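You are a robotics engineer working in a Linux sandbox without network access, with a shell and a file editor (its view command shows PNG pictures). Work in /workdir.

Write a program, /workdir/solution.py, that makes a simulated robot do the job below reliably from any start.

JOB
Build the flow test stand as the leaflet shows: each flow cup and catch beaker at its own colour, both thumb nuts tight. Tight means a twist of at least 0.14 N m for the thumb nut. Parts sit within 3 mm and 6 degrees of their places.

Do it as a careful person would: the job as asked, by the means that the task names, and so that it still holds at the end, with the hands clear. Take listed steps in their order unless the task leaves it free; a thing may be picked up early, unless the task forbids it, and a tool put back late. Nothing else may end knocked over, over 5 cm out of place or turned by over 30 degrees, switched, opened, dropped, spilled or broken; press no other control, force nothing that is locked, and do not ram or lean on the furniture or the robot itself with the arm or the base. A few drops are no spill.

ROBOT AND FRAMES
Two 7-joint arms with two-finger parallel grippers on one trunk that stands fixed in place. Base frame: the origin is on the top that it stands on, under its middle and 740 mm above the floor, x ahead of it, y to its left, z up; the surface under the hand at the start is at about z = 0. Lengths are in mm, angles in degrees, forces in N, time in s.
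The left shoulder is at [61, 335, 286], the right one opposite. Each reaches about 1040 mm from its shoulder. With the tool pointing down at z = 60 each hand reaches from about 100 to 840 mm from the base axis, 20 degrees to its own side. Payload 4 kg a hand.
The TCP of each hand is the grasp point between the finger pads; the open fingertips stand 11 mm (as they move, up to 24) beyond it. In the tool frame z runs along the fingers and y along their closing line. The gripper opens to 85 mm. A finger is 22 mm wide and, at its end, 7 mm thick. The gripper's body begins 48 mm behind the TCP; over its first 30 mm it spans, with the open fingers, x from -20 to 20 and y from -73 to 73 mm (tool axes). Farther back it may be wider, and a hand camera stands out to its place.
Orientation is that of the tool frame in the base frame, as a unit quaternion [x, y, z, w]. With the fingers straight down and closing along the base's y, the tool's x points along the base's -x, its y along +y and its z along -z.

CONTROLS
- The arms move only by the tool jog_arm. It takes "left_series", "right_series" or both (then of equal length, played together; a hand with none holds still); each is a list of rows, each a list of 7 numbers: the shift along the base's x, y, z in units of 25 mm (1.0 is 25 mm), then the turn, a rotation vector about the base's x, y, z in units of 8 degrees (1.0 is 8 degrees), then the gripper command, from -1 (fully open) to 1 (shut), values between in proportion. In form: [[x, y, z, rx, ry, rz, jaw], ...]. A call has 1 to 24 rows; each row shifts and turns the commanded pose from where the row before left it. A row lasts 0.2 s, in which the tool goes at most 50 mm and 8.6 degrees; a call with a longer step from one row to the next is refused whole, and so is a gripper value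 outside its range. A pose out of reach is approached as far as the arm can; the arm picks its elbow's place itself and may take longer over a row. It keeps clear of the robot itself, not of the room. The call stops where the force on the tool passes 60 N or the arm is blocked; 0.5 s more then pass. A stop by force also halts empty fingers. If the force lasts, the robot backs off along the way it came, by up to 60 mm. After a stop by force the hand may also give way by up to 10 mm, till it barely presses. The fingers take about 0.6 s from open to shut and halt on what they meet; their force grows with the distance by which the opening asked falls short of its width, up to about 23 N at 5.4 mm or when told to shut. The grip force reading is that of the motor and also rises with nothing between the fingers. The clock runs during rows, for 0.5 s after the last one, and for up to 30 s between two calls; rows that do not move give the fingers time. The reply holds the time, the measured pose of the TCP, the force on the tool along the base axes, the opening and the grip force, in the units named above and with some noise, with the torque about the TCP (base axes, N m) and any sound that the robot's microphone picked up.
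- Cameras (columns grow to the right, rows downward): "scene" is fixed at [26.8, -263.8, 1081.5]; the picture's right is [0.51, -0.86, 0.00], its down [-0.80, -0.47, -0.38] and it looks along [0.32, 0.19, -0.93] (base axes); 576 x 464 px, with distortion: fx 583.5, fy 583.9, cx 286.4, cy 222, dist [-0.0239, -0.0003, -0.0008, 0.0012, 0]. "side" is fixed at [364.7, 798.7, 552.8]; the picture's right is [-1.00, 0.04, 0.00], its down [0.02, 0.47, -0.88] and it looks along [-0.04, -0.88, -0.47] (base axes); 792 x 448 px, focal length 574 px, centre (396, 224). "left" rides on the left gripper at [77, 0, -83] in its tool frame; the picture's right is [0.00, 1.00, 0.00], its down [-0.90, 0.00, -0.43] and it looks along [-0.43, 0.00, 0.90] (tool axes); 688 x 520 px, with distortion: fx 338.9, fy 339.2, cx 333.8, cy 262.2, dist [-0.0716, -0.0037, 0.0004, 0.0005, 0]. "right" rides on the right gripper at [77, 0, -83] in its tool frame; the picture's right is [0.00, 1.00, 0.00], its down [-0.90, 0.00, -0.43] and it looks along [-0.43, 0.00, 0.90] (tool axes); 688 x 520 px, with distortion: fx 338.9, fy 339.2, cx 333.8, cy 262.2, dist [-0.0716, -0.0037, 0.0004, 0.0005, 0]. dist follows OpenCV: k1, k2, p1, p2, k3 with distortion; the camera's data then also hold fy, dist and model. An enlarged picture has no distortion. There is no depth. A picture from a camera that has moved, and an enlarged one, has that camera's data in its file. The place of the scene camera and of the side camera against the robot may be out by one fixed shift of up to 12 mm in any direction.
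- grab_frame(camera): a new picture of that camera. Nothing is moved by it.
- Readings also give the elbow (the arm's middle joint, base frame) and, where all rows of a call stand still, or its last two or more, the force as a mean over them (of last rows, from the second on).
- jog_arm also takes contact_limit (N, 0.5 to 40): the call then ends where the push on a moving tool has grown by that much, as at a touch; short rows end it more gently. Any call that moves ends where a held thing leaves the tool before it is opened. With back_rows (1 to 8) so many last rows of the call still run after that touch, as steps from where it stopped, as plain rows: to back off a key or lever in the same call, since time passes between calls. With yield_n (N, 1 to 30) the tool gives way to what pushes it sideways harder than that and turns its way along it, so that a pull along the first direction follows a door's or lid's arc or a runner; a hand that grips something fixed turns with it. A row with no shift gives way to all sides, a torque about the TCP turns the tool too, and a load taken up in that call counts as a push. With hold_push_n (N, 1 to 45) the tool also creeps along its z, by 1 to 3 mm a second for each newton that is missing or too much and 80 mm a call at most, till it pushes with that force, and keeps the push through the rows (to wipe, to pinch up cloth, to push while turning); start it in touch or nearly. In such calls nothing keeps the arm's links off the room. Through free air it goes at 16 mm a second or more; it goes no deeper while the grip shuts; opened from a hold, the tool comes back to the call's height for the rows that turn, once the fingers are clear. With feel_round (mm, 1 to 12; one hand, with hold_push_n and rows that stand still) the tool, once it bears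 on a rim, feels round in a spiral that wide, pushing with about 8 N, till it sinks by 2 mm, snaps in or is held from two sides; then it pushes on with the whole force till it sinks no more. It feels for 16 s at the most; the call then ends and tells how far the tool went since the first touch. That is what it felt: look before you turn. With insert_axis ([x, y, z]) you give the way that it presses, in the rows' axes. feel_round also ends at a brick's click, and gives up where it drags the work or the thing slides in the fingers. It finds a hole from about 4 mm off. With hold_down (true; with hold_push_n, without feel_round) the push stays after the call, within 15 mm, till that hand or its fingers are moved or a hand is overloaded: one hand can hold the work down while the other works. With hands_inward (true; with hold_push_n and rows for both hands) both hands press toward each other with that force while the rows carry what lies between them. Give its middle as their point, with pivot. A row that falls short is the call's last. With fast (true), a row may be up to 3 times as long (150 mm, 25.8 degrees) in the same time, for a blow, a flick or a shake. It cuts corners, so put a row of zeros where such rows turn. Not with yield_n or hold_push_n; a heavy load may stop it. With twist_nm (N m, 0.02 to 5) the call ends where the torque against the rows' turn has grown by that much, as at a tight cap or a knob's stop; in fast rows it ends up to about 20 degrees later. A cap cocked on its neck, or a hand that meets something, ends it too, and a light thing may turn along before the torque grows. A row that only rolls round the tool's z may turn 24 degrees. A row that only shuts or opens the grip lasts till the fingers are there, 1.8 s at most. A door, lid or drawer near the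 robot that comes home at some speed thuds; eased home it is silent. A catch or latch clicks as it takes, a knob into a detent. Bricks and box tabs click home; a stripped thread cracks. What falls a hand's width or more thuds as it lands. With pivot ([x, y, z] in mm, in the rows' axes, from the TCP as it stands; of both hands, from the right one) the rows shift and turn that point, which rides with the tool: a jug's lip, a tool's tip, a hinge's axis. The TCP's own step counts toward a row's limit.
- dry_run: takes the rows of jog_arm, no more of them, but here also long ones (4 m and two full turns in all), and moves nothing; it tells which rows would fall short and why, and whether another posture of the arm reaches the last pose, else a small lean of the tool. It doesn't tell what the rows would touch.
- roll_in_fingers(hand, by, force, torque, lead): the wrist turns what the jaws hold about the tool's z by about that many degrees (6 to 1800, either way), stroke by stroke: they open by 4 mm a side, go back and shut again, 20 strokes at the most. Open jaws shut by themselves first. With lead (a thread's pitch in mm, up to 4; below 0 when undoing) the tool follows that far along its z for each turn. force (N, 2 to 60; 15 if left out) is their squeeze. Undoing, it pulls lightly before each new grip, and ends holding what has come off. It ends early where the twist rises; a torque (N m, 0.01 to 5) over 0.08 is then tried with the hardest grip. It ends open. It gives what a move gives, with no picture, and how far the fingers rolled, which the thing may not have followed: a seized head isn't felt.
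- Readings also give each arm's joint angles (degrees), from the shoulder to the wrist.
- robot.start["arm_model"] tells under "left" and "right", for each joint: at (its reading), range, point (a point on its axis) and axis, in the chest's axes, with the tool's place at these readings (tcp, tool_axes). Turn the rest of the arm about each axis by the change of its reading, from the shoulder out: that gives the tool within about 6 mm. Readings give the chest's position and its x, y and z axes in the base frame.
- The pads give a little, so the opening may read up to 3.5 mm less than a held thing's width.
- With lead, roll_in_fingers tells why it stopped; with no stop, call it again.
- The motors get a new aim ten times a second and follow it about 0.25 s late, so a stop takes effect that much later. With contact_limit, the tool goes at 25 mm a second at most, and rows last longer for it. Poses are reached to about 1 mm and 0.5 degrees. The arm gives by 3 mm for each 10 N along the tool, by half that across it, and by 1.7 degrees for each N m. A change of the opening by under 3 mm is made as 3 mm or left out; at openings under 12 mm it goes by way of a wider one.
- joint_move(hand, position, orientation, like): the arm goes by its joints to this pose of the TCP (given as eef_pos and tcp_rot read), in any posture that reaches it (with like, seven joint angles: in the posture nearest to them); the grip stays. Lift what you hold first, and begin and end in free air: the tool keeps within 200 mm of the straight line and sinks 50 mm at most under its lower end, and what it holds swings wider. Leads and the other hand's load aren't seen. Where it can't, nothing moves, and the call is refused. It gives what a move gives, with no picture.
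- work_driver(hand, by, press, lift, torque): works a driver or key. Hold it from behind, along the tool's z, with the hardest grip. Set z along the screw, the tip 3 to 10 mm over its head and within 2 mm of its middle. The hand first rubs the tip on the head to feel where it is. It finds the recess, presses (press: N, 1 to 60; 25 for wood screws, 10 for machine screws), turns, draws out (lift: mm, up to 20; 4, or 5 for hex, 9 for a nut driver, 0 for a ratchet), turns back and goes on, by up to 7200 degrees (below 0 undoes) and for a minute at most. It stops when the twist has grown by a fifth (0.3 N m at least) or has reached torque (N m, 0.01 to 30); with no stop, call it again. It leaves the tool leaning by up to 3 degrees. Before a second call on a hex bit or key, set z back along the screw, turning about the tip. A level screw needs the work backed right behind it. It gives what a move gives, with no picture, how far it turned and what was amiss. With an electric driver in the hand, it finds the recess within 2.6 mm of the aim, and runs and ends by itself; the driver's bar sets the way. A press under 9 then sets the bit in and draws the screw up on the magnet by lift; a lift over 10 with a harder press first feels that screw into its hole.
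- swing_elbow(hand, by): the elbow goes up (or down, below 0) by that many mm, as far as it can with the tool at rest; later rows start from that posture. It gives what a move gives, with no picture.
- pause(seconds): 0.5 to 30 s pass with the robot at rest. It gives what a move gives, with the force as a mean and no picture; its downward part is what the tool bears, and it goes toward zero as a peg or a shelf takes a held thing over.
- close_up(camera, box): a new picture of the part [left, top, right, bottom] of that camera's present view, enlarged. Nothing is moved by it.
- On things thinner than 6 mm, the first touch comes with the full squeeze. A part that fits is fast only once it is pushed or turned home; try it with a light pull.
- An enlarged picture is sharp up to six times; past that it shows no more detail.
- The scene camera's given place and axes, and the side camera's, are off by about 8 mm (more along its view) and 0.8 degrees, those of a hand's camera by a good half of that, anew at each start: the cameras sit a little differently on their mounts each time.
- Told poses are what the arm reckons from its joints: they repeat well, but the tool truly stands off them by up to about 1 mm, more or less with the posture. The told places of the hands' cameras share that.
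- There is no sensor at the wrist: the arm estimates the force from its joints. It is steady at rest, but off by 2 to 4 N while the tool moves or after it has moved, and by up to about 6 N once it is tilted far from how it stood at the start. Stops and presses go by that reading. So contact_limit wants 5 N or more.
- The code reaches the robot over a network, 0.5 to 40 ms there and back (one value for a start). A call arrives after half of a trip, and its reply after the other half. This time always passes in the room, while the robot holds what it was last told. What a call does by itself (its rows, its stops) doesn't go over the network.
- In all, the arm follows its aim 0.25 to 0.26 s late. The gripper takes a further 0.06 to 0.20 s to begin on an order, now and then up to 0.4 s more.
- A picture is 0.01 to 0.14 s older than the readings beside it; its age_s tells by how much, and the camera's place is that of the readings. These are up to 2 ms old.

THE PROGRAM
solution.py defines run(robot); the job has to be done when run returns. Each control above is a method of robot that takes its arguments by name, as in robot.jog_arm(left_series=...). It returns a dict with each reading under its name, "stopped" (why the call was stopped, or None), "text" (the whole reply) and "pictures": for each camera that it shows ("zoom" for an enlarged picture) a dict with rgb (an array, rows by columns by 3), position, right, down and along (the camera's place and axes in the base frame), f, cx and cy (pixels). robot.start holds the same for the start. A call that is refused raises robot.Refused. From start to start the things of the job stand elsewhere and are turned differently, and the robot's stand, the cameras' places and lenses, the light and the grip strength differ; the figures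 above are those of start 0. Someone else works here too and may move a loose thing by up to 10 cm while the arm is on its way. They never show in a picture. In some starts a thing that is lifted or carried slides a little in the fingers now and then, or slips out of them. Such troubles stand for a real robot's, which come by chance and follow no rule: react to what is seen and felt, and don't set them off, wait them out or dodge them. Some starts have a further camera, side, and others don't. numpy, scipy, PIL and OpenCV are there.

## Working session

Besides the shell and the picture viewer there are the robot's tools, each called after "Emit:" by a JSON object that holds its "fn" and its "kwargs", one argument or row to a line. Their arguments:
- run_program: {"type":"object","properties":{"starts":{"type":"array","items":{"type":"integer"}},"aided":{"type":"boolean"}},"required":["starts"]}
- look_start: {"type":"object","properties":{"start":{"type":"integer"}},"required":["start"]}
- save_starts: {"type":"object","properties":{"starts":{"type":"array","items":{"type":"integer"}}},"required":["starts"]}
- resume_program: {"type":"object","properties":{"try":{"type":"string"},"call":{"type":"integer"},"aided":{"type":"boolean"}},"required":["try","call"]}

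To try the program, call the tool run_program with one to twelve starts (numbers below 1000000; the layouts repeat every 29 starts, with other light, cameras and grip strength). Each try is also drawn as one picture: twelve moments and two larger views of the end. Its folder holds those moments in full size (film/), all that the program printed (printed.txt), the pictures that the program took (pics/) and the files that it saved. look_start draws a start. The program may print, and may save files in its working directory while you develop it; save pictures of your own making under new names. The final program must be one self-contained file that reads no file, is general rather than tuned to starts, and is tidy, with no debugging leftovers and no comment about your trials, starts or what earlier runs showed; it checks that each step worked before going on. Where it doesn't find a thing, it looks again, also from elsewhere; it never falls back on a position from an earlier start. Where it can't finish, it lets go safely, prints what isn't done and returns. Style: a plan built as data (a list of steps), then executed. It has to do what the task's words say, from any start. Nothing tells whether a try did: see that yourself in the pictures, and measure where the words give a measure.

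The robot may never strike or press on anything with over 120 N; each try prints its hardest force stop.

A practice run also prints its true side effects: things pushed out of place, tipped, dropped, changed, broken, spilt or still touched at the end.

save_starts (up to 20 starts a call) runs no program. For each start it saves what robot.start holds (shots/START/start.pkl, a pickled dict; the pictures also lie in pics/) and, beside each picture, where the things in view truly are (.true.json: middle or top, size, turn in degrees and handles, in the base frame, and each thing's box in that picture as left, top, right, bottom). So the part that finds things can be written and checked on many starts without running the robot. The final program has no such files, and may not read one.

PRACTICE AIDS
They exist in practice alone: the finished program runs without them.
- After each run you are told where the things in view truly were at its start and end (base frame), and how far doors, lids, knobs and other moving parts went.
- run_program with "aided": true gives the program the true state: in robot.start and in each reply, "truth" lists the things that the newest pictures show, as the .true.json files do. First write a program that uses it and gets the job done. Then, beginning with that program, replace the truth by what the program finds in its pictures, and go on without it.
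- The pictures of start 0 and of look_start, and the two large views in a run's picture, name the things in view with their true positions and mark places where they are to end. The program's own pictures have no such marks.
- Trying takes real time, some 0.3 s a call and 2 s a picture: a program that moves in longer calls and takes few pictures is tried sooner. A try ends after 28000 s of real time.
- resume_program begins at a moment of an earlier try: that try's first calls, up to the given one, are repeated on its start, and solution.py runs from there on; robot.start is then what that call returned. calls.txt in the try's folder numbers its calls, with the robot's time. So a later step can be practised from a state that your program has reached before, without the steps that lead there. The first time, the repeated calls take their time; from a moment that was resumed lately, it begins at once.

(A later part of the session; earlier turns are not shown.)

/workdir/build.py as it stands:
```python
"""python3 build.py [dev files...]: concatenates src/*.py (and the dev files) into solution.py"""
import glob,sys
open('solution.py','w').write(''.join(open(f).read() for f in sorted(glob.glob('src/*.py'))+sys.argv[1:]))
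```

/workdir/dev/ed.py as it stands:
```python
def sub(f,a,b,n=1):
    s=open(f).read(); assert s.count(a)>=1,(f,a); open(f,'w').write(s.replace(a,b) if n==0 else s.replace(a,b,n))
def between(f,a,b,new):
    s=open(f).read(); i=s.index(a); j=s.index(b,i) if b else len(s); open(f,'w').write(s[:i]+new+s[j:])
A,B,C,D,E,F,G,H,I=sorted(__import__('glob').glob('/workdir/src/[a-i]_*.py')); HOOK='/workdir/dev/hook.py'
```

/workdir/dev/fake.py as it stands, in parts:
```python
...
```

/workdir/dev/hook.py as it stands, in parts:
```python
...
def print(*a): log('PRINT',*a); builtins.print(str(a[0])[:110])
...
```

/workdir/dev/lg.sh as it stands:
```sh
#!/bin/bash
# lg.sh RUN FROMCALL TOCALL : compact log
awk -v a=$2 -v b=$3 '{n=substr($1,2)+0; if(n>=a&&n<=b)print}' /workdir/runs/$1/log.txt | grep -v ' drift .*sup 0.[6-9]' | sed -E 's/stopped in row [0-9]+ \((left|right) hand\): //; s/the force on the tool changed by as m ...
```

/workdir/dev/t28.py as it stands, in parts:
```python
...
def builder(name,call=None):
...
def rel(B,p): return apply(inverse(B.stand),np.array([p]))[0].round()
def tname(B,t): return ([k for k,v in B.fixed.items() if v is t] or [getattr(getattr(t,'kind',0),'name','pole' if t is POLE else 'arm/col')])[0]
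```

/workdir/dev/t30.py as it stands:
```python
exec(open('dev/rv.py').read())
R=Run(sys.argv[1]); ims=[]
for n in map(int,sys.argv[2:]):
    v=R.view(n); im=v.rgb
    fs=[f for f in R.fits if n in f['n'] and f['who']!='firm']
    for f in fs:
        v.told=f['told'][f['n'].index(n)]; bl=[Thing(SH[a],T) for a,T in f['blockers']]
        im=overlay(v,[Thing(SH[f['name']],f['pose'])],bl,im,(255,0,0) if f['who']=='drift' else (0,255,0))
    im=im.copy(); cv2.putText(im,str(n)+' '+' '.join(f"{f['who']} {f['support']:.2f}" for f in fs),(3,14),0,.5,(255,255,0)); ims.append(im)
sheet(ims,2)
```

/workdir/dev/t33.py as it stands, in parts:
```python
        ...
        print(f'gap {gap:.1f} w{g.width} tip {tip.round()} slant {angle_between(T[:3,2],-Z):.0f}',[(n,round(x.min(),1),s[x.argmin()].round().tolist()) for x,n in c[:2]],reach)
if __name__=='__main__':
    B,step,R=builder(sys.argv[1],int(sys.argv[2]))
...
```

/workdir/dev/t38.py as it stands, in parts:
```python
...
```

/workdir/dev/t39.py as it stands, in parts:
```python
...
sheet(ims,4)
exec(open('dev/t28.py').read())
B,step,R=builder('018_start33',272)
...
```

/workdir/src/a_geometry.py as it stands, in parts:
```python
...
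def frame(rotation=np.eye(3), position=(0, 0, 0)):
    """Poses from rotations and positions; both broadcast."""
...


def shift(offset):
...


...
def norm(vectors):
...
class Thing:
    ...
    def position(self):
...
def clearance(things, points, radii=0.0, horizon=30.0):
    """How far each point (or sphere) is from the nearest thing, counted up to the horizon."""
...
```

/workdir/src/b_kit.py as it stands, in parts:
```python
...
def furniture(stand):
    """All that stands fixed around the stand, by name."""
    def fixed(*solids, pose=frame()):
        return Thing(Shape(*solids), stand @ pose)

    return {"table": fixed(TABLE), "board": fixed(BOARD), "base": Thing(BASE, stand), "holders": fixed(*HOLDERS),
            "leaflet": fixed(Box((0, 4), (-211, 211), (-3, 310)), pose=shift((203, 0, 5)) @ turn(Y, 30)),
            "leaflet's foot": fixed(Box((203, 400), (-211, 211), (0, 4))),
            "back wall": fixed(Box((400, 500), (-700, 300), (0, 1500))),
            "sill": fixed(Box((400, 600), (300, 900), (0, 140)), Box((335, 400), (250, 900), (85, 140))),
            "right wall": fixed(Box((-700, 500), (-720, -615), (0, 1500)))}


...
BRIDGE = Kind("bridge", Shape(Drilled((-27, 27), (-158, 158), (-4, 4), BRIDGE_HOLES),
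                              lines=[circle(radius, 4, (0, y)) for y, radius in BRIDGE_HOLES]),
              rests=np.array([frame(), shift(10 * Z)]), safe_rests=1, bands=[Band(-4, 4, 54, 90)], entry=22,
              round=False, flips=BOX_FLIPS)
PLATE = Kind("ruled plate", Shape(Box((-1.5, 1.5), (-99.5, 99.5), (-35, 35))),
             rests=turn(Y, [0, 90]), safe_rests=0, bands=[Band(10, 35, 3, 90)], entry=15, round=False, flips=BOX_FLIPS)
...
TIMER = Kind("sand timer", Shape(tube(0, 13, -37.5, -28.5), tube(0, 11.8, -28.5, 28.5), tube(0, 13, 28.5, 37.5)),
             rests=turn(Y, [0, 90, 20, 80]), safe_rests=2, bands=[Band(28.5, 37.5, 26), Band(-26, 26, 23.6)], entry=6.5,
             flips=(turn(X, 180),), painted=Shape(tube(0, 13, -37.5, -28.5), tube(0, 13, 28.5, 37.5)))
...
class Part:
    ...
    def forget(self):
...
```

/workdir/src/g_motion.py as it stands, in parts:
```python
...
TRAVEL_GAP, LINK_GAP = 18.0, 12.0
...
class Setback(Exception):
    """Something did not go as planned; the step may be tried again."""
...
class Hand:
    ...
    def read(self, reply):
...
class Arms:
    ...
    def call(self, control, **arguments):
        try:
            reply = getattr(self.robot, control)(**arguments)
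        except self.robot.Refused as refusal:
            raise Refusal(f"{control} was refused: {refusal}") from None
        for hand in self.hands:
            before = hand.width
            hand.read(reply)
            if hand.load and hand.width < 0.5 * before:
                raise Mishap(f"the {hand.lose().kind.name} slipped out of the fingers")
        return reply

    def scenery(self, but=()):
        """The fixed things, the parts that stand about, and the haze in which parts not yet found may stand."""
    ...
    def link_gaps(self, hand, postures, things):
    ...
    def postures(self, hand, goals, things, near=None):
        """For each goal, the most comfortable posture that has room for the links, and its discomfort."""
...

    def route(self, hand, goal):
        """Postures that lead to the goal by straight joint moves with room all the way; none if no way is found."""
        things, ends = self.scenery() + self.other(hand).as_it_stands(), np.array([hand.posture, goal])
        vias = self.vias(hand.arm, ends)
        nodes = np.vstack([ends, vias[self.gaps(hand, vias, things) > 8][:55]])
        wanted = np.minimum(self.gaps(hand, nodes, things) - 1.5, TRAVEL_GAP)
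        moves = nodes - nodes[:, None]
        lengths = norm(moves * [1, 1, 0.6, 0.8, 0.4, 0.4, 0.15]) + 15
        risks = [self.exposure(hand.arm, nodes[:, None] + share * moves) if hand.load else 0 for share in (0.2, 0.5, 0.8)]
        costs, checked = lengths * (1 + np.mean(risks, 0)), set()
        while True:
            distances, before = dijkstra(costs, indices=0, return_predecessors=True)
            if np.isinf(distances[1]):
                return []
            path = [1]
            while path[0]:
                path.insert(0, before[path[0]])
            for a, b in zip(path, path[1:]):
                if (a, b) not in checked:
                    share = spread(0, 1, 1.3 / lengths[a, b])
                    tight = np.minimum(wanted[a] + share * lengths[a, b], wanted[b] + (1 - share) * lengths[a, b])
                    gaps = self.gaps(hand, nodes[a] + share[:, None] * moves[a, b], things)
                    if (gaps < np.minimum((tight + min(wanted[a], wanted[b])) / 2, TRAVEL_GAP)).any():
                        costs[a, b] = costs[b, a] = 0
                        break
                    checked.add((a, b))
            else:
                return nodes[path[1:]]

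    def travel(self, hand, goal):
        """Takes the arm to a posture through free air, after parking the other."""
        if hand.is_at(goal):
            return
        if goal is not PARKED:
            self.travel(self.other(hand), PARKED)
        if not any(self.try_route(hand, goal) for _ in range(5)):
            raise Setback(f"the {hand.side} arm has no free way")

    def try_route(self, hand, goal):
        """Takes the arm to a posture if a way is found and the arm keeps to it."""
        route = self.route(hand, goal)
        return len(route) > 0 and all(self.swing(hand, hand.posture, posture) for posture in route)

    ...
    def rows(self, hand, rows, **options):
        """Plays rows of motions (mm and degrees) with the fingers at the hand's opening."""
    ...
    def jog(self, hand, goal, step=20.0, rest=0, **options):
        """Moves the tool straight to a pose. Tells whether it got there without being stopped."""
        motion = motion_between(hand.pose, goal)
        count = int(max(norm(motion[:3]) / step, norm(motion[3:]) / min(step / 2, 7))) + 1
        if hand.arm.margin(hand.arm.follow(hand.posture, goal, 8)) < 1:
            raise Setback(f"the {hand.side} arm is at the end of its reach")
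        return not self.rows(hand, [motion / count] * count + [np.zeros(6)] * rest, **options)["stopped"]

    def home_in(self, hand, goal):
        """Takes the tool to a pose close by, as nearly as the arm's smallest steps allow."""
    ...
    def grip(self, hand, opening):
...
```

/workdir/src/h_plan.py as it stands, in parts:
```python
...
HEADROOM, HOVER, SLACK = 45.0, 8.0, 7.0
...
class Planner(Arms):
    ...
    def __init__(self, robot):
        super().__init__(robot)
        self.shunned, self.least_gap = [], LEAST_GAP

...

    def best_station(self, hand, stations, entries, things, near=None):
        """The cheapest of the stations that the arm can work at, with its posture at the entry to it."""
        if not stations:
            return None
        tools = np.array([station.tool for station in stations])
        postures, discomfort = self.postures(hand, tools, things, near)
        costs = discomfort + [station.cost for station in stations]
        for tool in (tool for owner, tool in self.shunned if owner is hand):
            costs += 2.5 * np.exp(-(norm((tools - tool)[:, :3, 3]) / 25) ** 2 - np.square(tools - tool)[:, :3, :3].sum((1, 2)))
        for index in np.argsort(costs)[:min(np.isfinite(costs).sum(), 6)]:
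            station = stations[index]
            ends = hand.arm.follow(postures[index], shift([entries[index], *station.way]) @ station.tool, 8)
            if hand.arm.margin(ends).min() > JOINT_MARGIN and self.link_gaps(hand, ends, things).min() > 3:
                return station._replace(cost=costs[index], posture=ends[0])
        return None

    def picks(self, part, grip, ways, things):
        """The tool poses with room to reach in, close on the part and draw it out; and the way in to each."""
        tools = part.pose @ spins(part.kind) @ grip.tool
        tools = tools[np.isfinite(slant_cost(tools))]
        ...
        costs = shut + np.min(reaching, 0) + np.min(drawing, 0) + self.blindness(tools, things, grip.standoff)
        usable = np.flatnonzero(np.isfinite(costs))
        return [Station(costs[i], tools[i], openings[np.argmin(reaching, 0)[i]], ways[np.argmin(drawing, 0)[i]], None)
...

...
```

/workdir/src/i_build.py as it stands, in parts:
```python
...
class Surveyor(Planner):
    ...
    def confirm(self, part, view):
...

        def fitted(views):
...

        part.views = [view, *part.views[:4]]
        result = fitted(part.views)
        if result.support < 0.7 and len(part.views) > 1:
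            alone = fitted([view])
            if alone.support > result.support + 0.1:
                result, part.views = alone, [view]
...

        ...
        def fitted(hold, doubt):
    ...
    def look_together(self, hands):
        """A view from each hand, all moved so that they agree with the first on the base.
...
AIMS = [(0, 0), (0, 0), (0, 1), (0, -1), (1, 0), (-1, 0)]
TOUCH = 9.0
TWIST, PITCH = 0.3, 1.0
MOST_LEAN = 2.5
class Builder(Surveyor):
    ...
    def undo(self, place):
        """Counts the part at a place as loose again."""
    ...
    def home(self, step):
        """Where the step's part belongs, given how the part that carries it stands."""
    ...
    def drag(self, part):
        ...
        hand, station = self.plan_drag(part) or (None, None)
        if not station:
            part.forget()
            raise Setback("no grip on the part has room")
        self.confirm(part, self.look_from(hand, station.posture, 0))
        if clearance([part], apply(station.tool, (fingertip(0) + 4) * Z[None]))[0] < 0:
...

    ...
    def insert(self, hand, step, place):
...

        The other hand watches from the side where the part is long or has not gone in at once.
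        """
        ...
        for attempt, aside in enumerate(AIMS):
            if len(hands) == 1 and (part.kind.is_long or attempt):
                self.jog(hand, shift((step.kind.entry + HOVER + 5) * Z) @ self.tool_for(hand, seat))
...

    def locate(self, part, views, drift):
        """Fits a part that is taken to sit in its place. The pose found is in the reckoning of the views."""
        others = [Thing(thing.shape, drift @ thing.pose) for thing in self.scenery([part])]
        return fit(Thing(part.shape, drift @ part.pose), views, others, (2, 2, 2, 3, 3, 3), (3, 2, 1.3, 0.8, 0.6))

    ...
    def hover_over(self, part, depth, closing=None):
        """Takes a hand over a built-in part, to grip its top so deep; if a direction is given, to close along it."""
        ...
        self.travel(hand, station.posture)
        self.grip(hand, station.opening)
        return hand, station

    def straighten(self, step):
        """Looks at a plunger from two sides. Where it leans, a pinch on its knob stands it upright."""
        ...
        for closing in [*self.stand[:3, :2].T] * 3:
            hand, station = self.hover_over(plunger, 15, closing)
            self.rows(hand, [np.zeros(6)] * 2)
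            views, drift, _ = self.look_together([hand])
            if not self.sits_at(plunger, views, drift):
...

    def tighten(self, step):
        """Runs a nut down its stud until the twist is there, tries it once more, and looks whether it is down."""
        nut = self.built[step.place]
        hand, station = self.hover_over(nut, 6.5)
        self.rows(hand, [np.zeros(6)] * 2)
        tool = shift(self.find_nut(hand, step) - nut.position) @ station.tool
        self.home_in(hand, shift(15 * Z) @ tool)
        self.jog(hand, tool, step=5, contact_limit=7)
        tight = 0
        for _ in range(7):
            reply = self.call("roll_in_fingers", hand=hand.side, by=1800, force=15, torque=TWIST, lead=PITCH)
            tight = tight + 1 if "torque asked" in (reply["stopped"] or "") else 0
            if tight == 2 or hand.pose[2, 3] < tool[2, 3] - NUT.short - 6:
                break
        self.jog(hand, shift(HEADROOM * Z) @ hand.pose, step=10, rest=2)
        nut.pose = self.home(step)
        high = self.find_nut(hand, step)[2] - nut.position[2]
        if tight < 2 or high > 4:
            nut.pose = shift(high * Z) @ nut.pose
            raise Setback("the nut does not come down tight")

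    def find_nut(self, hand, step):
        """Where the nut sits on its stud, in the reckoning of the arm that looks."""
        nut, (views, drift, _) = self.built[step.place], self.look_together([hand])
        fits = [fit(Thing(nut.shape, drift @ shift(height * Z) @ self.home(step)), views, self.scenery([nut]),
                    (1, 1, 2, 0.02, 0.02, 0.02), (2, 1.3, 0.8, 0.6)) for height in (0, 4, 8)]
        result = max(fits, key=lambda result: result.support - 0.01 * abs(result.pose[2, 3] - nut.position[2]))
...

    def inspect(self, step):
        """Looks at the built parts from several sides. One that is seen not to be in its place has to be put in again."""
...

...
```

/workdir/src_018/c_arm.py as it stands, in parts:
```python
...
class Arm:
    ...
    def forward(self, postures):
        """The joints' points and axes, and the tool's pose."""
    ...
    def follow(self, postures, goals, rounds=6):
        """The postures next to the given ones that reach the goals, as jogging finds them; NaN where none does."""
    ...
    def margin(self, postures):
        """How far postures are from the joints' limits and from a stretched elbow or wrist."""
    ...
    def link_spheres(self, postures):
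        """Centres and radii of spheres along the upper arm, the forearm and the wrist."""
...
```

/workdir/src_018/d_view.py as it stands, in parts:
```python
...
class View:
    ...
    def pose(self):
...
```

```bash
cd /workdir && awk '$1>=265 && $1<=274' runs/021_start63/moves.txt | cut -c1-170; cat > dev/t40.py <<'EOF'
exec(open('dev/t28.py').read())
def mv(name,n):
    l=[l for l in open(f'runs/{name}/moves.txt') if int(l.split()[0])==n][0]; return l.split()[3],np.array(eval(l[l.rindex('['):]))
if __name__=='__main__':
    B,step,R=builder(sys.argv[1],int(sys.argv[2]))
    for n in map(int,sys.argv[3:]):
        side,q=mv(sys.argv[1],n); h=[h for h in B.hands if h.side==side][0]; c,r=h.arm.link_spheres(q); things=[t for t in B.scenery() if t is not h.arm.column]
        g=np.array([clearance([t],c,r,60) for t in things]); i,j=np.unravel_index(g.argmin(),g.shape)
        print(n,'link gap',g.min().round(1),tname(B,things[i]),'sphere',j,rel(B,c[j]),'joints',[rel(B,p).tolist() for p in h.arm.forward(q)[0][[1,3,5]]],'base',rel(B,[0,0,0]))
EOF
python3 dev/t40.py 021_start63 278 267 270 272 273 293 296; python3 dev/t30.py 021_start69 790 798 806 813
```

```text
265 530.2 joint_move right [313.1, -508.9, 121.9] 62.3 [-58.2, 19.6, -37.1, 130.7, 35.7, 34.7, -136.3]
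266 541.1 joint_move right [262.6, -581.0, 74.0] 62.3 [-73.6, 29.3, -29.7, 127.2, 29.3, 29.9, 67.2]
267 542.0 jog_arm right [262.6, -581.0, 74.0] 62.3 [-73.6, 29.3, -29.7, 127.2, 29.3, 29.9, 67.1]
269 544.9 jog_arm right [261.6, -581.1, 56.1] 62.3 [-78.0, 33.4, -31.2, 127.1, 29.0, 27.4, 71.7]
270 545.8 jog_arm right [261.6, -580.1, 54.9] 62.3 [-78.2, 33.5, -31.4, 127.3, 29.0, 27.1, 72.0]
271 546.9 jog_arm right [261.8, -580.3, 54.9] 62.3 [-78.2, 33.5, -31.2, 127.2, 28.9, 27.0, 71.9]
272 547.9 jog_arm right [259.1, -580.6, 53.9] 62.3 [-77.8, 33.5, -30.7, 127.4, 29.2, 27.0, 71.5]
273 549.4 jog_arm right [260.1, -579.7, 39.2] 62.3 [-75.7, 35.4, -28.2, 127.9, 31.0, 24.4, 69.8]
274 551.7 jog_arm right [260.3, -580.4, 79.0] 62.3 [-81.0, 30.4, -34.9, 125.9, 25.4, 32.1, 74.4]
267 link gap 23.2 right wall sphere 14 [ -86. -540.  384.] joints [[-293.0, -291.0, 286.0], [-237.0, -487.0, 654.0], [-86.0, -540.0, 384.0]] base [-348.   40.    0.]
270 link gap 6.5 right wall sphere 14 [-100. -556.  364.] joints [[-293.0, -291.0, 286.0], [-247.0, -516.0, 638.0], [-100.0, -556.0, 364.0]] base [-348.   40.    0.]
272 link gap 6.4 right wall sphere 14 [-101. -557.  363.] joints [[-293.0, -291.0, 286.0], [-246.0, -516.0, 638.0], [-101.0, -557.0, 363.0]] base [-348.   40.    0.]
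273 link gap 6.4 right wall sphere 14 [ -99. -557.  348.] joints [[-293.0, -291.0, 286.0], [-234.0, -525.0, 631.0], [-99.0, -557.0, 348.0]] base [-348.   40.    0.]
293 link gap 56.7 right wall sphere 14 [ -81. -506.  384.] joints [[-289.0, -295.0, 286.0], [-60.0, -322.0, 638.0], [-81.0, -506.0, 384.0]] base [-348.   40.    0.]
296 link gap 56.6 right wall sphere 14 [ -78. -506.  337.] joints [[-289.0, -295.0, 286.0], [-28.0, -358.0, 609.0], [-78.0, -506.0, 337.0]] base [-348.   40.    0.]
```

View /workdir/m0.png

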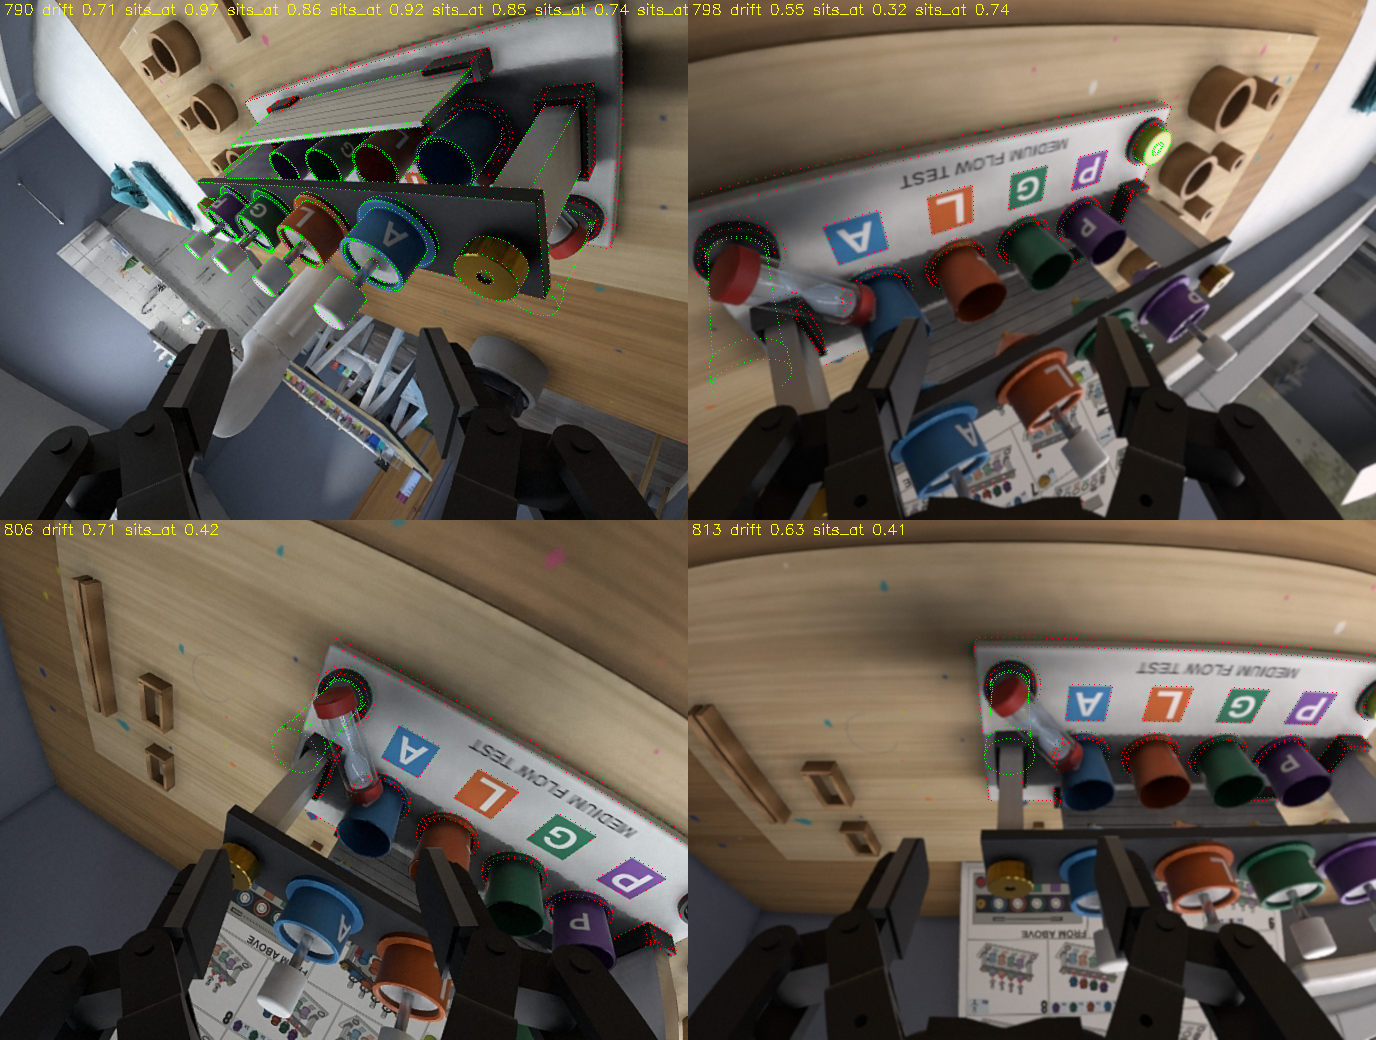

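```bash
cd /workdir && awk '$1>=750 && $1<=790' runs/021_start69/moves.txt | cut -c1-130; grep -E '^\[(7[5-9][0-9]) ' runs/021_start69/log.txt | grep -i sound; python3 dev/t30.py 021_start69 752 756 775 784
```

```text
750 1659.1 jog_arm left [272.0, -89.2, 115.7] 25.6 [75.5, 48.5, -18.1, 89.2, 49.7, 77.7, -146.8]
751 1676.2 jog_arm left [272.2, -89.2, 115.6] 25.6 [76.6, 48.2, -15.6, 88.5, 47.6, 77.0, -146.0]
753 1677.9 jog_arm left [271.9, -89.4, 115.5] 34.4 [76.8, 48.3, -15.4, 88.5, 47.6, 77.1, -146.0]
754 1679.6 jog_arm left [272.9, -88.8, 163.1] 34.4 [76.4, 43.6, -15.9, 87.2, 46.1, 80.9, -141.6]
755 1681.1 jog_arm left [272.9, -88.8, 163.0] 65.2 [76.4, 43.6, -15.9, 87.2, 46.1, 80.9, -141.6]
757 1685.5 joint_move left [363.7, -19.9, 217.1] 65.2 [62.4, 31.4, -13.3, 94.0, 43.0, 73.2, -122.7]
758 1689.3 joint_move left [522.9, 80.8, 353.1] 65.2 [29.0, 10.9, -9.1, 94.0, 21.8, 49.7, -61.5]
759 1693.1 joint_move left [591.3, 329.0, 622.2] 65.2 [1.8, -9.9, 1.5, 94.7, 1.0, 25.3, -0.7]
760 1695.3 joint_move right [656.9, -127.9, 520.9] 35.2 [13.9, 9.2, -3.9, 80.2, -3.7, 37.0, -26.8]
761 1697.4 joint_move right [615.1, 96.7, 391.0] 35.2 [33.6, 28.2, -1.5, 65.7, -7.8, 48.9, -52.7]
762 1699.6 joint_move right [459.8, 284.3, 242.2] 35.2 [52.3, 47.3, -0.5, 51.1, -11.3, 60.8, -79.1]
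763 1701.6 joint_move right [226.0, 372.2, 84.9] 35.2 [70.8, 66.1, 0.5, 37.2, -15.1, 72.2, -105.4]
764 1703.7 jog_arm right [226.3, 372.6, 85.6] 51.2 [70.8, 66.0, 0.5, 37.3, -15.2, 72.0, -105.8]
766 1705.3 jog_arm right [223.1, 376.3, 66.0] 51.2 [71.1, 67.7, 0.4, 37.0, -15.2, 70.6, -105.3]
767 1706.4 jog_arm right [223.2, 376.4, 66.1] 51.2 [71.1, 67.7, 0.4, 37.0, -15.2, 70.6, -105.3]
768 1707.5 jog_arm right [223.2, 376.3, 66.0] 51.2 [70.9, 67.9, 0.3, 36.7, -15.5, 71.0, -105.7]
769 1708.7 jog_arm right [223.2, 376.6, 66.0] 51.2 [71.2, 67.6, 0.5, 37.2, -15.3, 70.4, -105.7]
770 1710.5 jog_arm right [217.8, 381.1, 41.4] 51.2 [71.7, 69.8, 0.5, 37.1, -15.4, 68.4, -105.7]
771 1712.1 jog_arm right [218.0, 381.1, 41.5] 29.6 [71.7, 69.7, 0.5, 37.1, -15.4, 68.4, -105.7]
772 1715.1 jog_arm right [217.7, 380.6, 100.3] 29.6 [71.8, 66.3, 0.8, 33.8, -15.1, 74.9, -107.4]
773 1720.9 joint_move right [202.5, 271.0, 114.2] 29.6 [77.7, 54.6, -1.3, 55.3, 4.5, 74.0, -6.9]
774 1724.7 joint_move right [282.7, 204.2, 106.8] 29.6 [73.3, 52.2, -1.9, 64.0, 15.3, 72.2, 54.5]
776 1726.2 jog_arm right [282.2, 204.4, 69.7] 29.6 [72.4, 54.2, -2.5, 66.9, 15.0, 66.4, 53.9]
778 1727.6 jog_arm right [282.0, 204.7, 70.9] 29.6 [72.4, 54.1, -2.5, 66.8, 15.0, 66.6, 53.9]
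779 1729.7 jog_arm right [282.0, 204.3, 60.1] 29.6 [72.5, 55.2, -2.5, 66.7, 15.3, 66.0, 53.6]
781 1731.3 jog_arm right [281.9, 204.1, 60.0] 38.4 [72.5, 55.2, -2.5, 66.7, 15.3, 66.0, 53.5]
782 1732.8 jog_arm right [281.6, 204.3, 105.2] 38.4 [72.3, 51.9, -3.1, 64.7, 15.1, 71.2, 54.6]
783 1734.3 jog_arm right [281.6, 204.2, 105.0] 69.2 [72.3, 51.9, -3.1, 64.7, 15.1, 71.2, 54.6]
785 1736.5 joint_move right [400.2, 259.9, 237.9] 69.2 [56.0, 39.7, -3.4, 65.8, -3.3, 53.8, 64.7]
786 1738.1 joint_move right [560.2, 221.1, 448.4] 69.2 [39.5, 27.3, -4.1, 67.3, -20.7, 35.9, 73.7]
787 1740.3 joint_move right [498.3, 33.3, 249.9] 69.2 [23.5, 27.4, -0.6, 91.7, -39.3, 51.0, 43.5]
788 1742.6 joint_move right [369.7, -64.3, 210.7] 69.2 [5.5, 27.7, 0.2, 115.6, -56.3, 65.9, 12.7]
789 1743.5 jog_arm right [369.9, -64.2, 210.6] 69.2 [5.5, 27.8, 0.2, 115.6, -56.2, 66.0, 12.7]
```

View /workdir/m0.png

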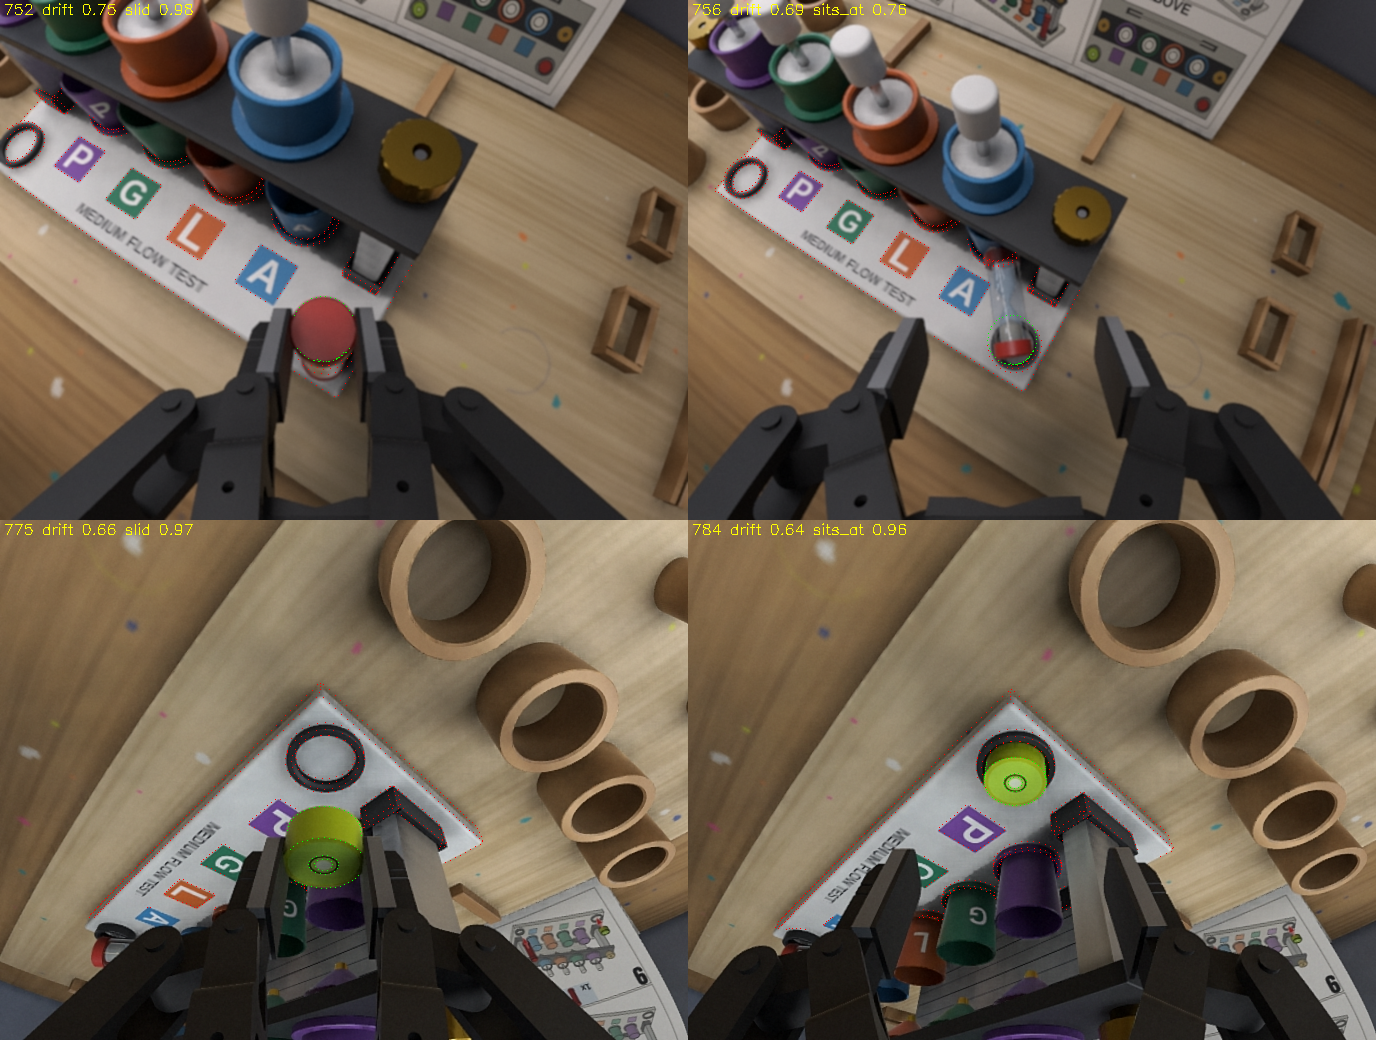

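```bash
cd /workdir && bash dev/lg.sh 021_start63 680 745 170 | grep -v -E 'firm |drift|against|slid|sits_at|gauge' | head -30; awk '$1>=688 && $1<=703' runs/021_start63/moves.txt | cut -c1-130; grep -h -c REFUSED runs/018*/log.txt runs/021*/log.txt | tr '\n' ' '
```

```text
[683 1706s] plan 5.9s right direct cost 8.9 at [101.2 381. 25.3] tilt 102 slant 42/60 w 18 open 40.0 way 1 to [13.3 -41.8 181.1]
[695 1740s] reached True 17.7
[696 1744s] REFUSED joint_move it found no way there; nothing moved
[696 1744s] REFUSED joint_move it found no way there; nothing moved
[696 1744s] REFUSED joint_move it found no way there; nothing moved
[696 1744s] REFUSED joint_move it found no way there; nothing moved
[696 1744s] REFUSED joint_move it found no way there; nothing moved
[696 1744s] PRINT plunger into the orange cup: the right arm has no free way
[697 1747s] set aside
[703 1756s] lowered -0.2 off [0.19 0.14]
[707 1760s] ==== STEP plunger into the orange cup rss 395 cpu 199
[707 1760s] plan 4.4s left direct cost 6.4 at [142.3 500.5 15.6] tilt 100 slant 40/60 w 18 open 40.0 way 1 to [16.2 -19.7 181.1]
[718 1791s] reached True 17.7
[722 1798s] refit cup 1v sup 0.89 n 171 [0.6 -0.2 0. 0. 0. 0.]
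[724 1800s] refit cup 1v sup 0.89 n 285 [0.1 0.4 0. -0. -0. -0.]
[727 1808s] lowered -0.1 off [-0.33 -0.36]
[728 1808s] refit cup 1v sup 0.86 n 278 [-1. -0.6 0. 0. 0. 0.]
[732 1813s] ==== STEP plunger upright in the orange cup rss 395 cpu 205
[740 1825s] ==== STEP plunger into the blue cup rss 395 cpu 205
[740 1825s] plan 15.5s right RELAY cost 14.8 at [-59.3 306. 24.8] tilt 99 slant 16/30 w 10 open 17.0 way 1 to [-222.9 -48.7 31.9]
688 1726.4 joint_move right [555.7, 252.5, 266.6] 56.8 [33.1, 42.2, -31.8, 92.8, -52.4, -27.2, 56.2]
689 1728.9 joint_move right [398.2, 289.3, 75.2] 56.8 [43.2, 59.3, -43.4, 92.0, -71.8, -43.9, 76.9]
690 1730.6 jog_arm right [398.2, 289.3, 75.2] 39.6 [43.2, 59.3, -43.4, 92.0, -71.8, -43.9, 76.9]
692 1731.9 jog_arm right [405.6, 298.4, 61.1] 39.6 [43.8, 61.4, -42.6, 88.8, -73.2, -42.8, 79.4]
693 1733.8 jog_arm right [420.0, 312.7, 36.2] 39.6 [44.6, 65.0, -41.1, 84.5, -72.3, -41.2, 80.5]
694 1735.7 jog_arm right [420.2, 312.7, 36.4] 17.7 [44.6, 65.0, -41.0, 84.5, -72.2, -41.3, 80.4]
695 1740.2 jog_arm right [420.6, 312.4, 131.9] 17.7 [42.5, 56.5, -45.9, 83.1, -86.7, -43.8, 94.5]
696 1743.9 joint_move right [476.8, 317.9, 171.1] 17.7 [35.0, 50.8, -32.0, 85.5, -76.6, -7.8, 60.9]
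697 1746.6 jog_arm right [476.6, 318.0, 211.6] 17.7 [52.4, 42.5, -0.7, 84.7, -75.8, 10.9, 44.1]
698 1748.8 joint_move right [435.6, 359.5, 141.1] 17.7 [47.1, 53.9, -9.1, 71.4, -49.9, 25.3, 66.7]
699 1751.2 joint_move right [487.8, 422.1, 115.0] 17.7 [52.9, 70.3, 2.4, 33.1, -33.9, 48.7, 53.6]
700 1752.1 jog_arm right [487.7, 421.9, 114.6] 17.7 [52.9, 70.2, 2.4, 33.2, -33.9, 48.6, 53.7]
702 1754.5 jog_arm right [489.4, 421.7, 38.2] 17.7 [52.1, 76.0, -0.3, 34.4, -34.7, 42.4, 58.2]
703 1756.2 jog_arm right [489.0, 422.4, 28.7] 17.7 [52.3, 77.1, -0.1, 33.4, -34.5, 42.5, 57.9]
1 0 0 0 0 1 0 0 0 5 0 0 0 0 
```

```bash
cd /workdir && cat > /tmp/e3.py <<'EOF'
exec(open('dev/ed.py').read())
sub(B,'(-720, -615)','(-720, -608)')
# motion
sub(G,'''            if hand.load and hand.width < 0.5 * before:''','''            if hand.load and (hand.width < 0.5 * before or "left the tool" in (reply["stopped"] or "")):''')
sub(G,'def route(self, hand, goal):','def route(self, hand, goal, detour):')
sub(G,'''checked = lengths * (1 + np.mean(risks, 0)), set()
''','''checked = lengths * (1 + np.mean(risks, 0)), set()
        costs[0, 1] *= not detour
''')
sub(G,'if not any(self.try_route(hand, goal) for _ in range(5)):','if not any(self.try_route(hand, goal, detour) for detour in (False, True) * 3):')
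sub(G,'def try_route(self, hand, goal):','def try_route(self, hand, goal, detour=False):')
sub(G,'route = self.route(hand, goal)','route = self.route(hand, goal, detour)')
sub(G,'''        if hand.arm.margin(hand.arm.follow(hand.posture, goal, 8)) < 1:
            raise Setback(f"the {hand.side} arm is at the end of its reach")
''','''        postures = np.array([hand.posture, hand.arm.follow(hand.posture, goal, 8)])
        if hand.arm.margin(postures[1]) < 1:
            raise Setback(f"the {hand.side} arm is at the end of its reach")
        now, then = self.link_gaps(hand, postures, self.scenery())
        if then < min(now - 1, -LINK_GAP / 2):
            raise Setback(f"the {hand.side} arm would come too close to something")
''')
# shunning
between(H,'''        costs = discomfort + [station.cost for station in stations]''','''        for index in np.argsort(costs)[:min(''','''        costs = discomfort + [station.cost for station in stations] + 2.5 * self.failures_near(tools, [hand])
''')
sub(H,'''    def best_station(self''','''    def failures_near(self, tools, hands):
        """How often work has gone wrong for one of the hands at or near each tool pose."""
        offsets = tools[:, None] - np.reshape([tool for hand, tool in self.failures if hand in hands], (-1, 4, 4))
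        return np.exp(-(norm(offsets[..., :3, 3]) / 25) ** 2 - np.square(offsets[..., :3, :3]).sum((2, 3))).sum(1)

    def best_station(self''')
sub(H,'self.shunned','self.failures',0); sub(I,'self.shunned','self.failures',0)
sub(H,'usable = np.flatnonzero(np.isfinite(costs))','usable = np.flatnonzero(np.isfinite(costs) & (self.failures_near(tools, self.hands) < 2.2))')
sub(I,'''        if not station:
            part.forget()
''','''        if not station:
            part.forget()
            self.failures.clear()
''')
# confirm
sub(I,'''        result = fitted(part.views)
''','''        result = fitted(part.views)
        if result.edges < 20:
            return
''')
# witness
sub(I,'''(part.kind.is_long or attempt)''','''(part.kind in WATCHED or attempt)''')
sub(I,'''The other hand watches from the side where the part is long or has not gone in at once.''','''The other hand watches from the side where the first cannot see the part well, or it has not gone in at once.''')
sub(I,'''TOUCH = 9.0
''','''WATCHED = (PLATE, BRIDGE, TIMER)
TOUCH = 9.0
''')
# nuts
between(I,'    def tighten(self','    def inspect(self','''    def tighten(self, step):
        """Runs a nut down its stud until the twist is there, and tries it once more. The turns tell how far down it is."""
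        nut, bottom = self.built[step.place], self.home(step)[2, 3]
        hand, station = self.hover_over(nut, 7.5)
        views, drift, _ = self.look_together([hand])
        found = self.locate(nut, views, drift, (1, 1, 0.2, 0.02, 0.02, 0.02))
        if found.support < 0.45:
            self.undo(step.place)
            nut.forget()
            raise Setback("the nut is not on its stud")
        tool, tight = shift((found.pose - nut.pose)[:3, 3]) @ station.tool, 0
        self.home_in(hand, shift(15 * Z) @ tool)
        for _ in range(7):
            self.jog(hand, frame(hand.pose[:3, :3], tool[:3, 3]), step=5, contact_limit=7)
            reply = self.call("roll_in_fingers", hand=hand.side, by=1800, force=15, torque=TWIST, lead=PITCH)
            sunk = shift(-min(PITCH * reply["fingers rolled"] / 360, nut.position[2] - bottom) * Z)
            nut.pose, tool = sunk @ nut.pose, sunk @ tool
            tight = tight + 1 if "torque asked" in (reply["stopped"] or "") else 0
            self.grip(hand, station.opening)
            if tight == 2:
                break
        self.jog(hand, shift(HEADROOM * Z) @ hand.pose, step=10)
        if tight < 2 or nut.position[2] > bottom + 2.5:
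            raise Setback("the nut does not come down tight")

''')
sub(I,'''    def locate(self, part, views, drift):''','''    def locate(self, part, views, drift, doubt=(2, 2, 2, 3, 3, 3)):''')
sub(I,'''views, others, (2, 2, 2, 3, 3, 3), (3, 2, 1.3, 0.8, 0.6))''','''views, others, doubt, (3, 2, 1.3, 0.8, 0.6))''')
sub(I,'''        self.grip(hand, station.opening)
        return hand, station
''','''        self.grip(hand, station.opening)
        self.rows(hand, [np.zeros(6)] * 2)
        return hand, station
''')
sub(I,'''            hand, station = self.hover_over(plunger, 15, closing)
            self.rows(hand, [np.zeros(6)] * 2)
''','''            hand, station = self.hover_over(plunger, 15, closing)
''')
EOF
python3 /tmp/e3.py && python3 dev/t38.py 021_start62:673 021_start63:278 && grep -n "'fingers rolled'\|\"fingers rolled\"" -r dev/*.py | head -3; grep -h roll_in runs/021_start65/log.txt | tail -8 | cut -c1-120
```

```text
021_start62:673 plunger into the green cup -> plunger [-131.  359.   25.] right RELAY cost 7.5 gap 1.5 slant 6/6 w31 open 53.0 [[0.0, 0.0, 97.0]] [-200.  300.   30.] 20s
021_start63:278 right leg into its socket the part is not to be found 0s
dev/hook.py:16:            if name=='roll_in_fingers' or 'feel_round' in k: log(name,r['stopped'],r.get('fingers rolled'),r[side+'_eef_pos'],r[side+'_grip_width'],r[side+'_joint angles'][6],r[side+'_force'])
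[407 1016s] roll_in_fingers None 900.0 [297.4, -180.8, 160.4] 38.1 157.8 [1.2, -0.9, -1.1]
[408 1069s] roll_in_fingers the grip shut on nothing 424.0 [299.3, -181.3, 162.7] 0.0 16.9 [0.5, -0.6, 1.7]
[409 1070s] roll_in_fingers the grip shut on nothing 0.0 [299.3, -181.2, 162.7] 0.0 16.9 [0.5, -0.6, 1.6]
[410 1072s] roll_in_fingers the jaws are shut, and hold nothing 0.0 [299.3, -181.2, 162.7] 0.0 16.9 [0.5, -0.5, 1.5]
[411 1074s] roll_in_fingers the jaws are shut, and hold nothing 0.0 [299.3, -181.2, 162.7] 0.0 16.9 [0.4, -0.5, 1.5]
[412 1076s] roll_in_fingers the jaws are shut, and hold nothing 0.0 [299.3, -181.2, 162.7] 0.0 16.9 [0.6, -0.4, 1.5]
[421 1096s] roll_in_fingers the twist at the wrist rose to the torque asked for 17.0 [298.6, -182.3, 159.4] 40.0 41.2 [1
[422 1108s] roll_in_fingers the twist at the wrist rose to the torque asked for 1.0 [297.9, -182.3, 159.4] 38.1 43.4 [0.
```

```bash
cd /workdir && python3 build.py dev/hook.py && python3 - <<'EOF'
import pickle
s=pickle.load(open('shots/0/start.pkl','rb')); print(s['arm_model']['left']['range'])
EOF
rm -rf src_018; cp -r src src_022
```

```text
[[-175.0, 175.0], [-126.0, 126.0], [-175.0, 175.0], [2.0, 145.0], [-175.0, 175.0], [-117.0, 117.0], [-175.0, 175.0]]
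```

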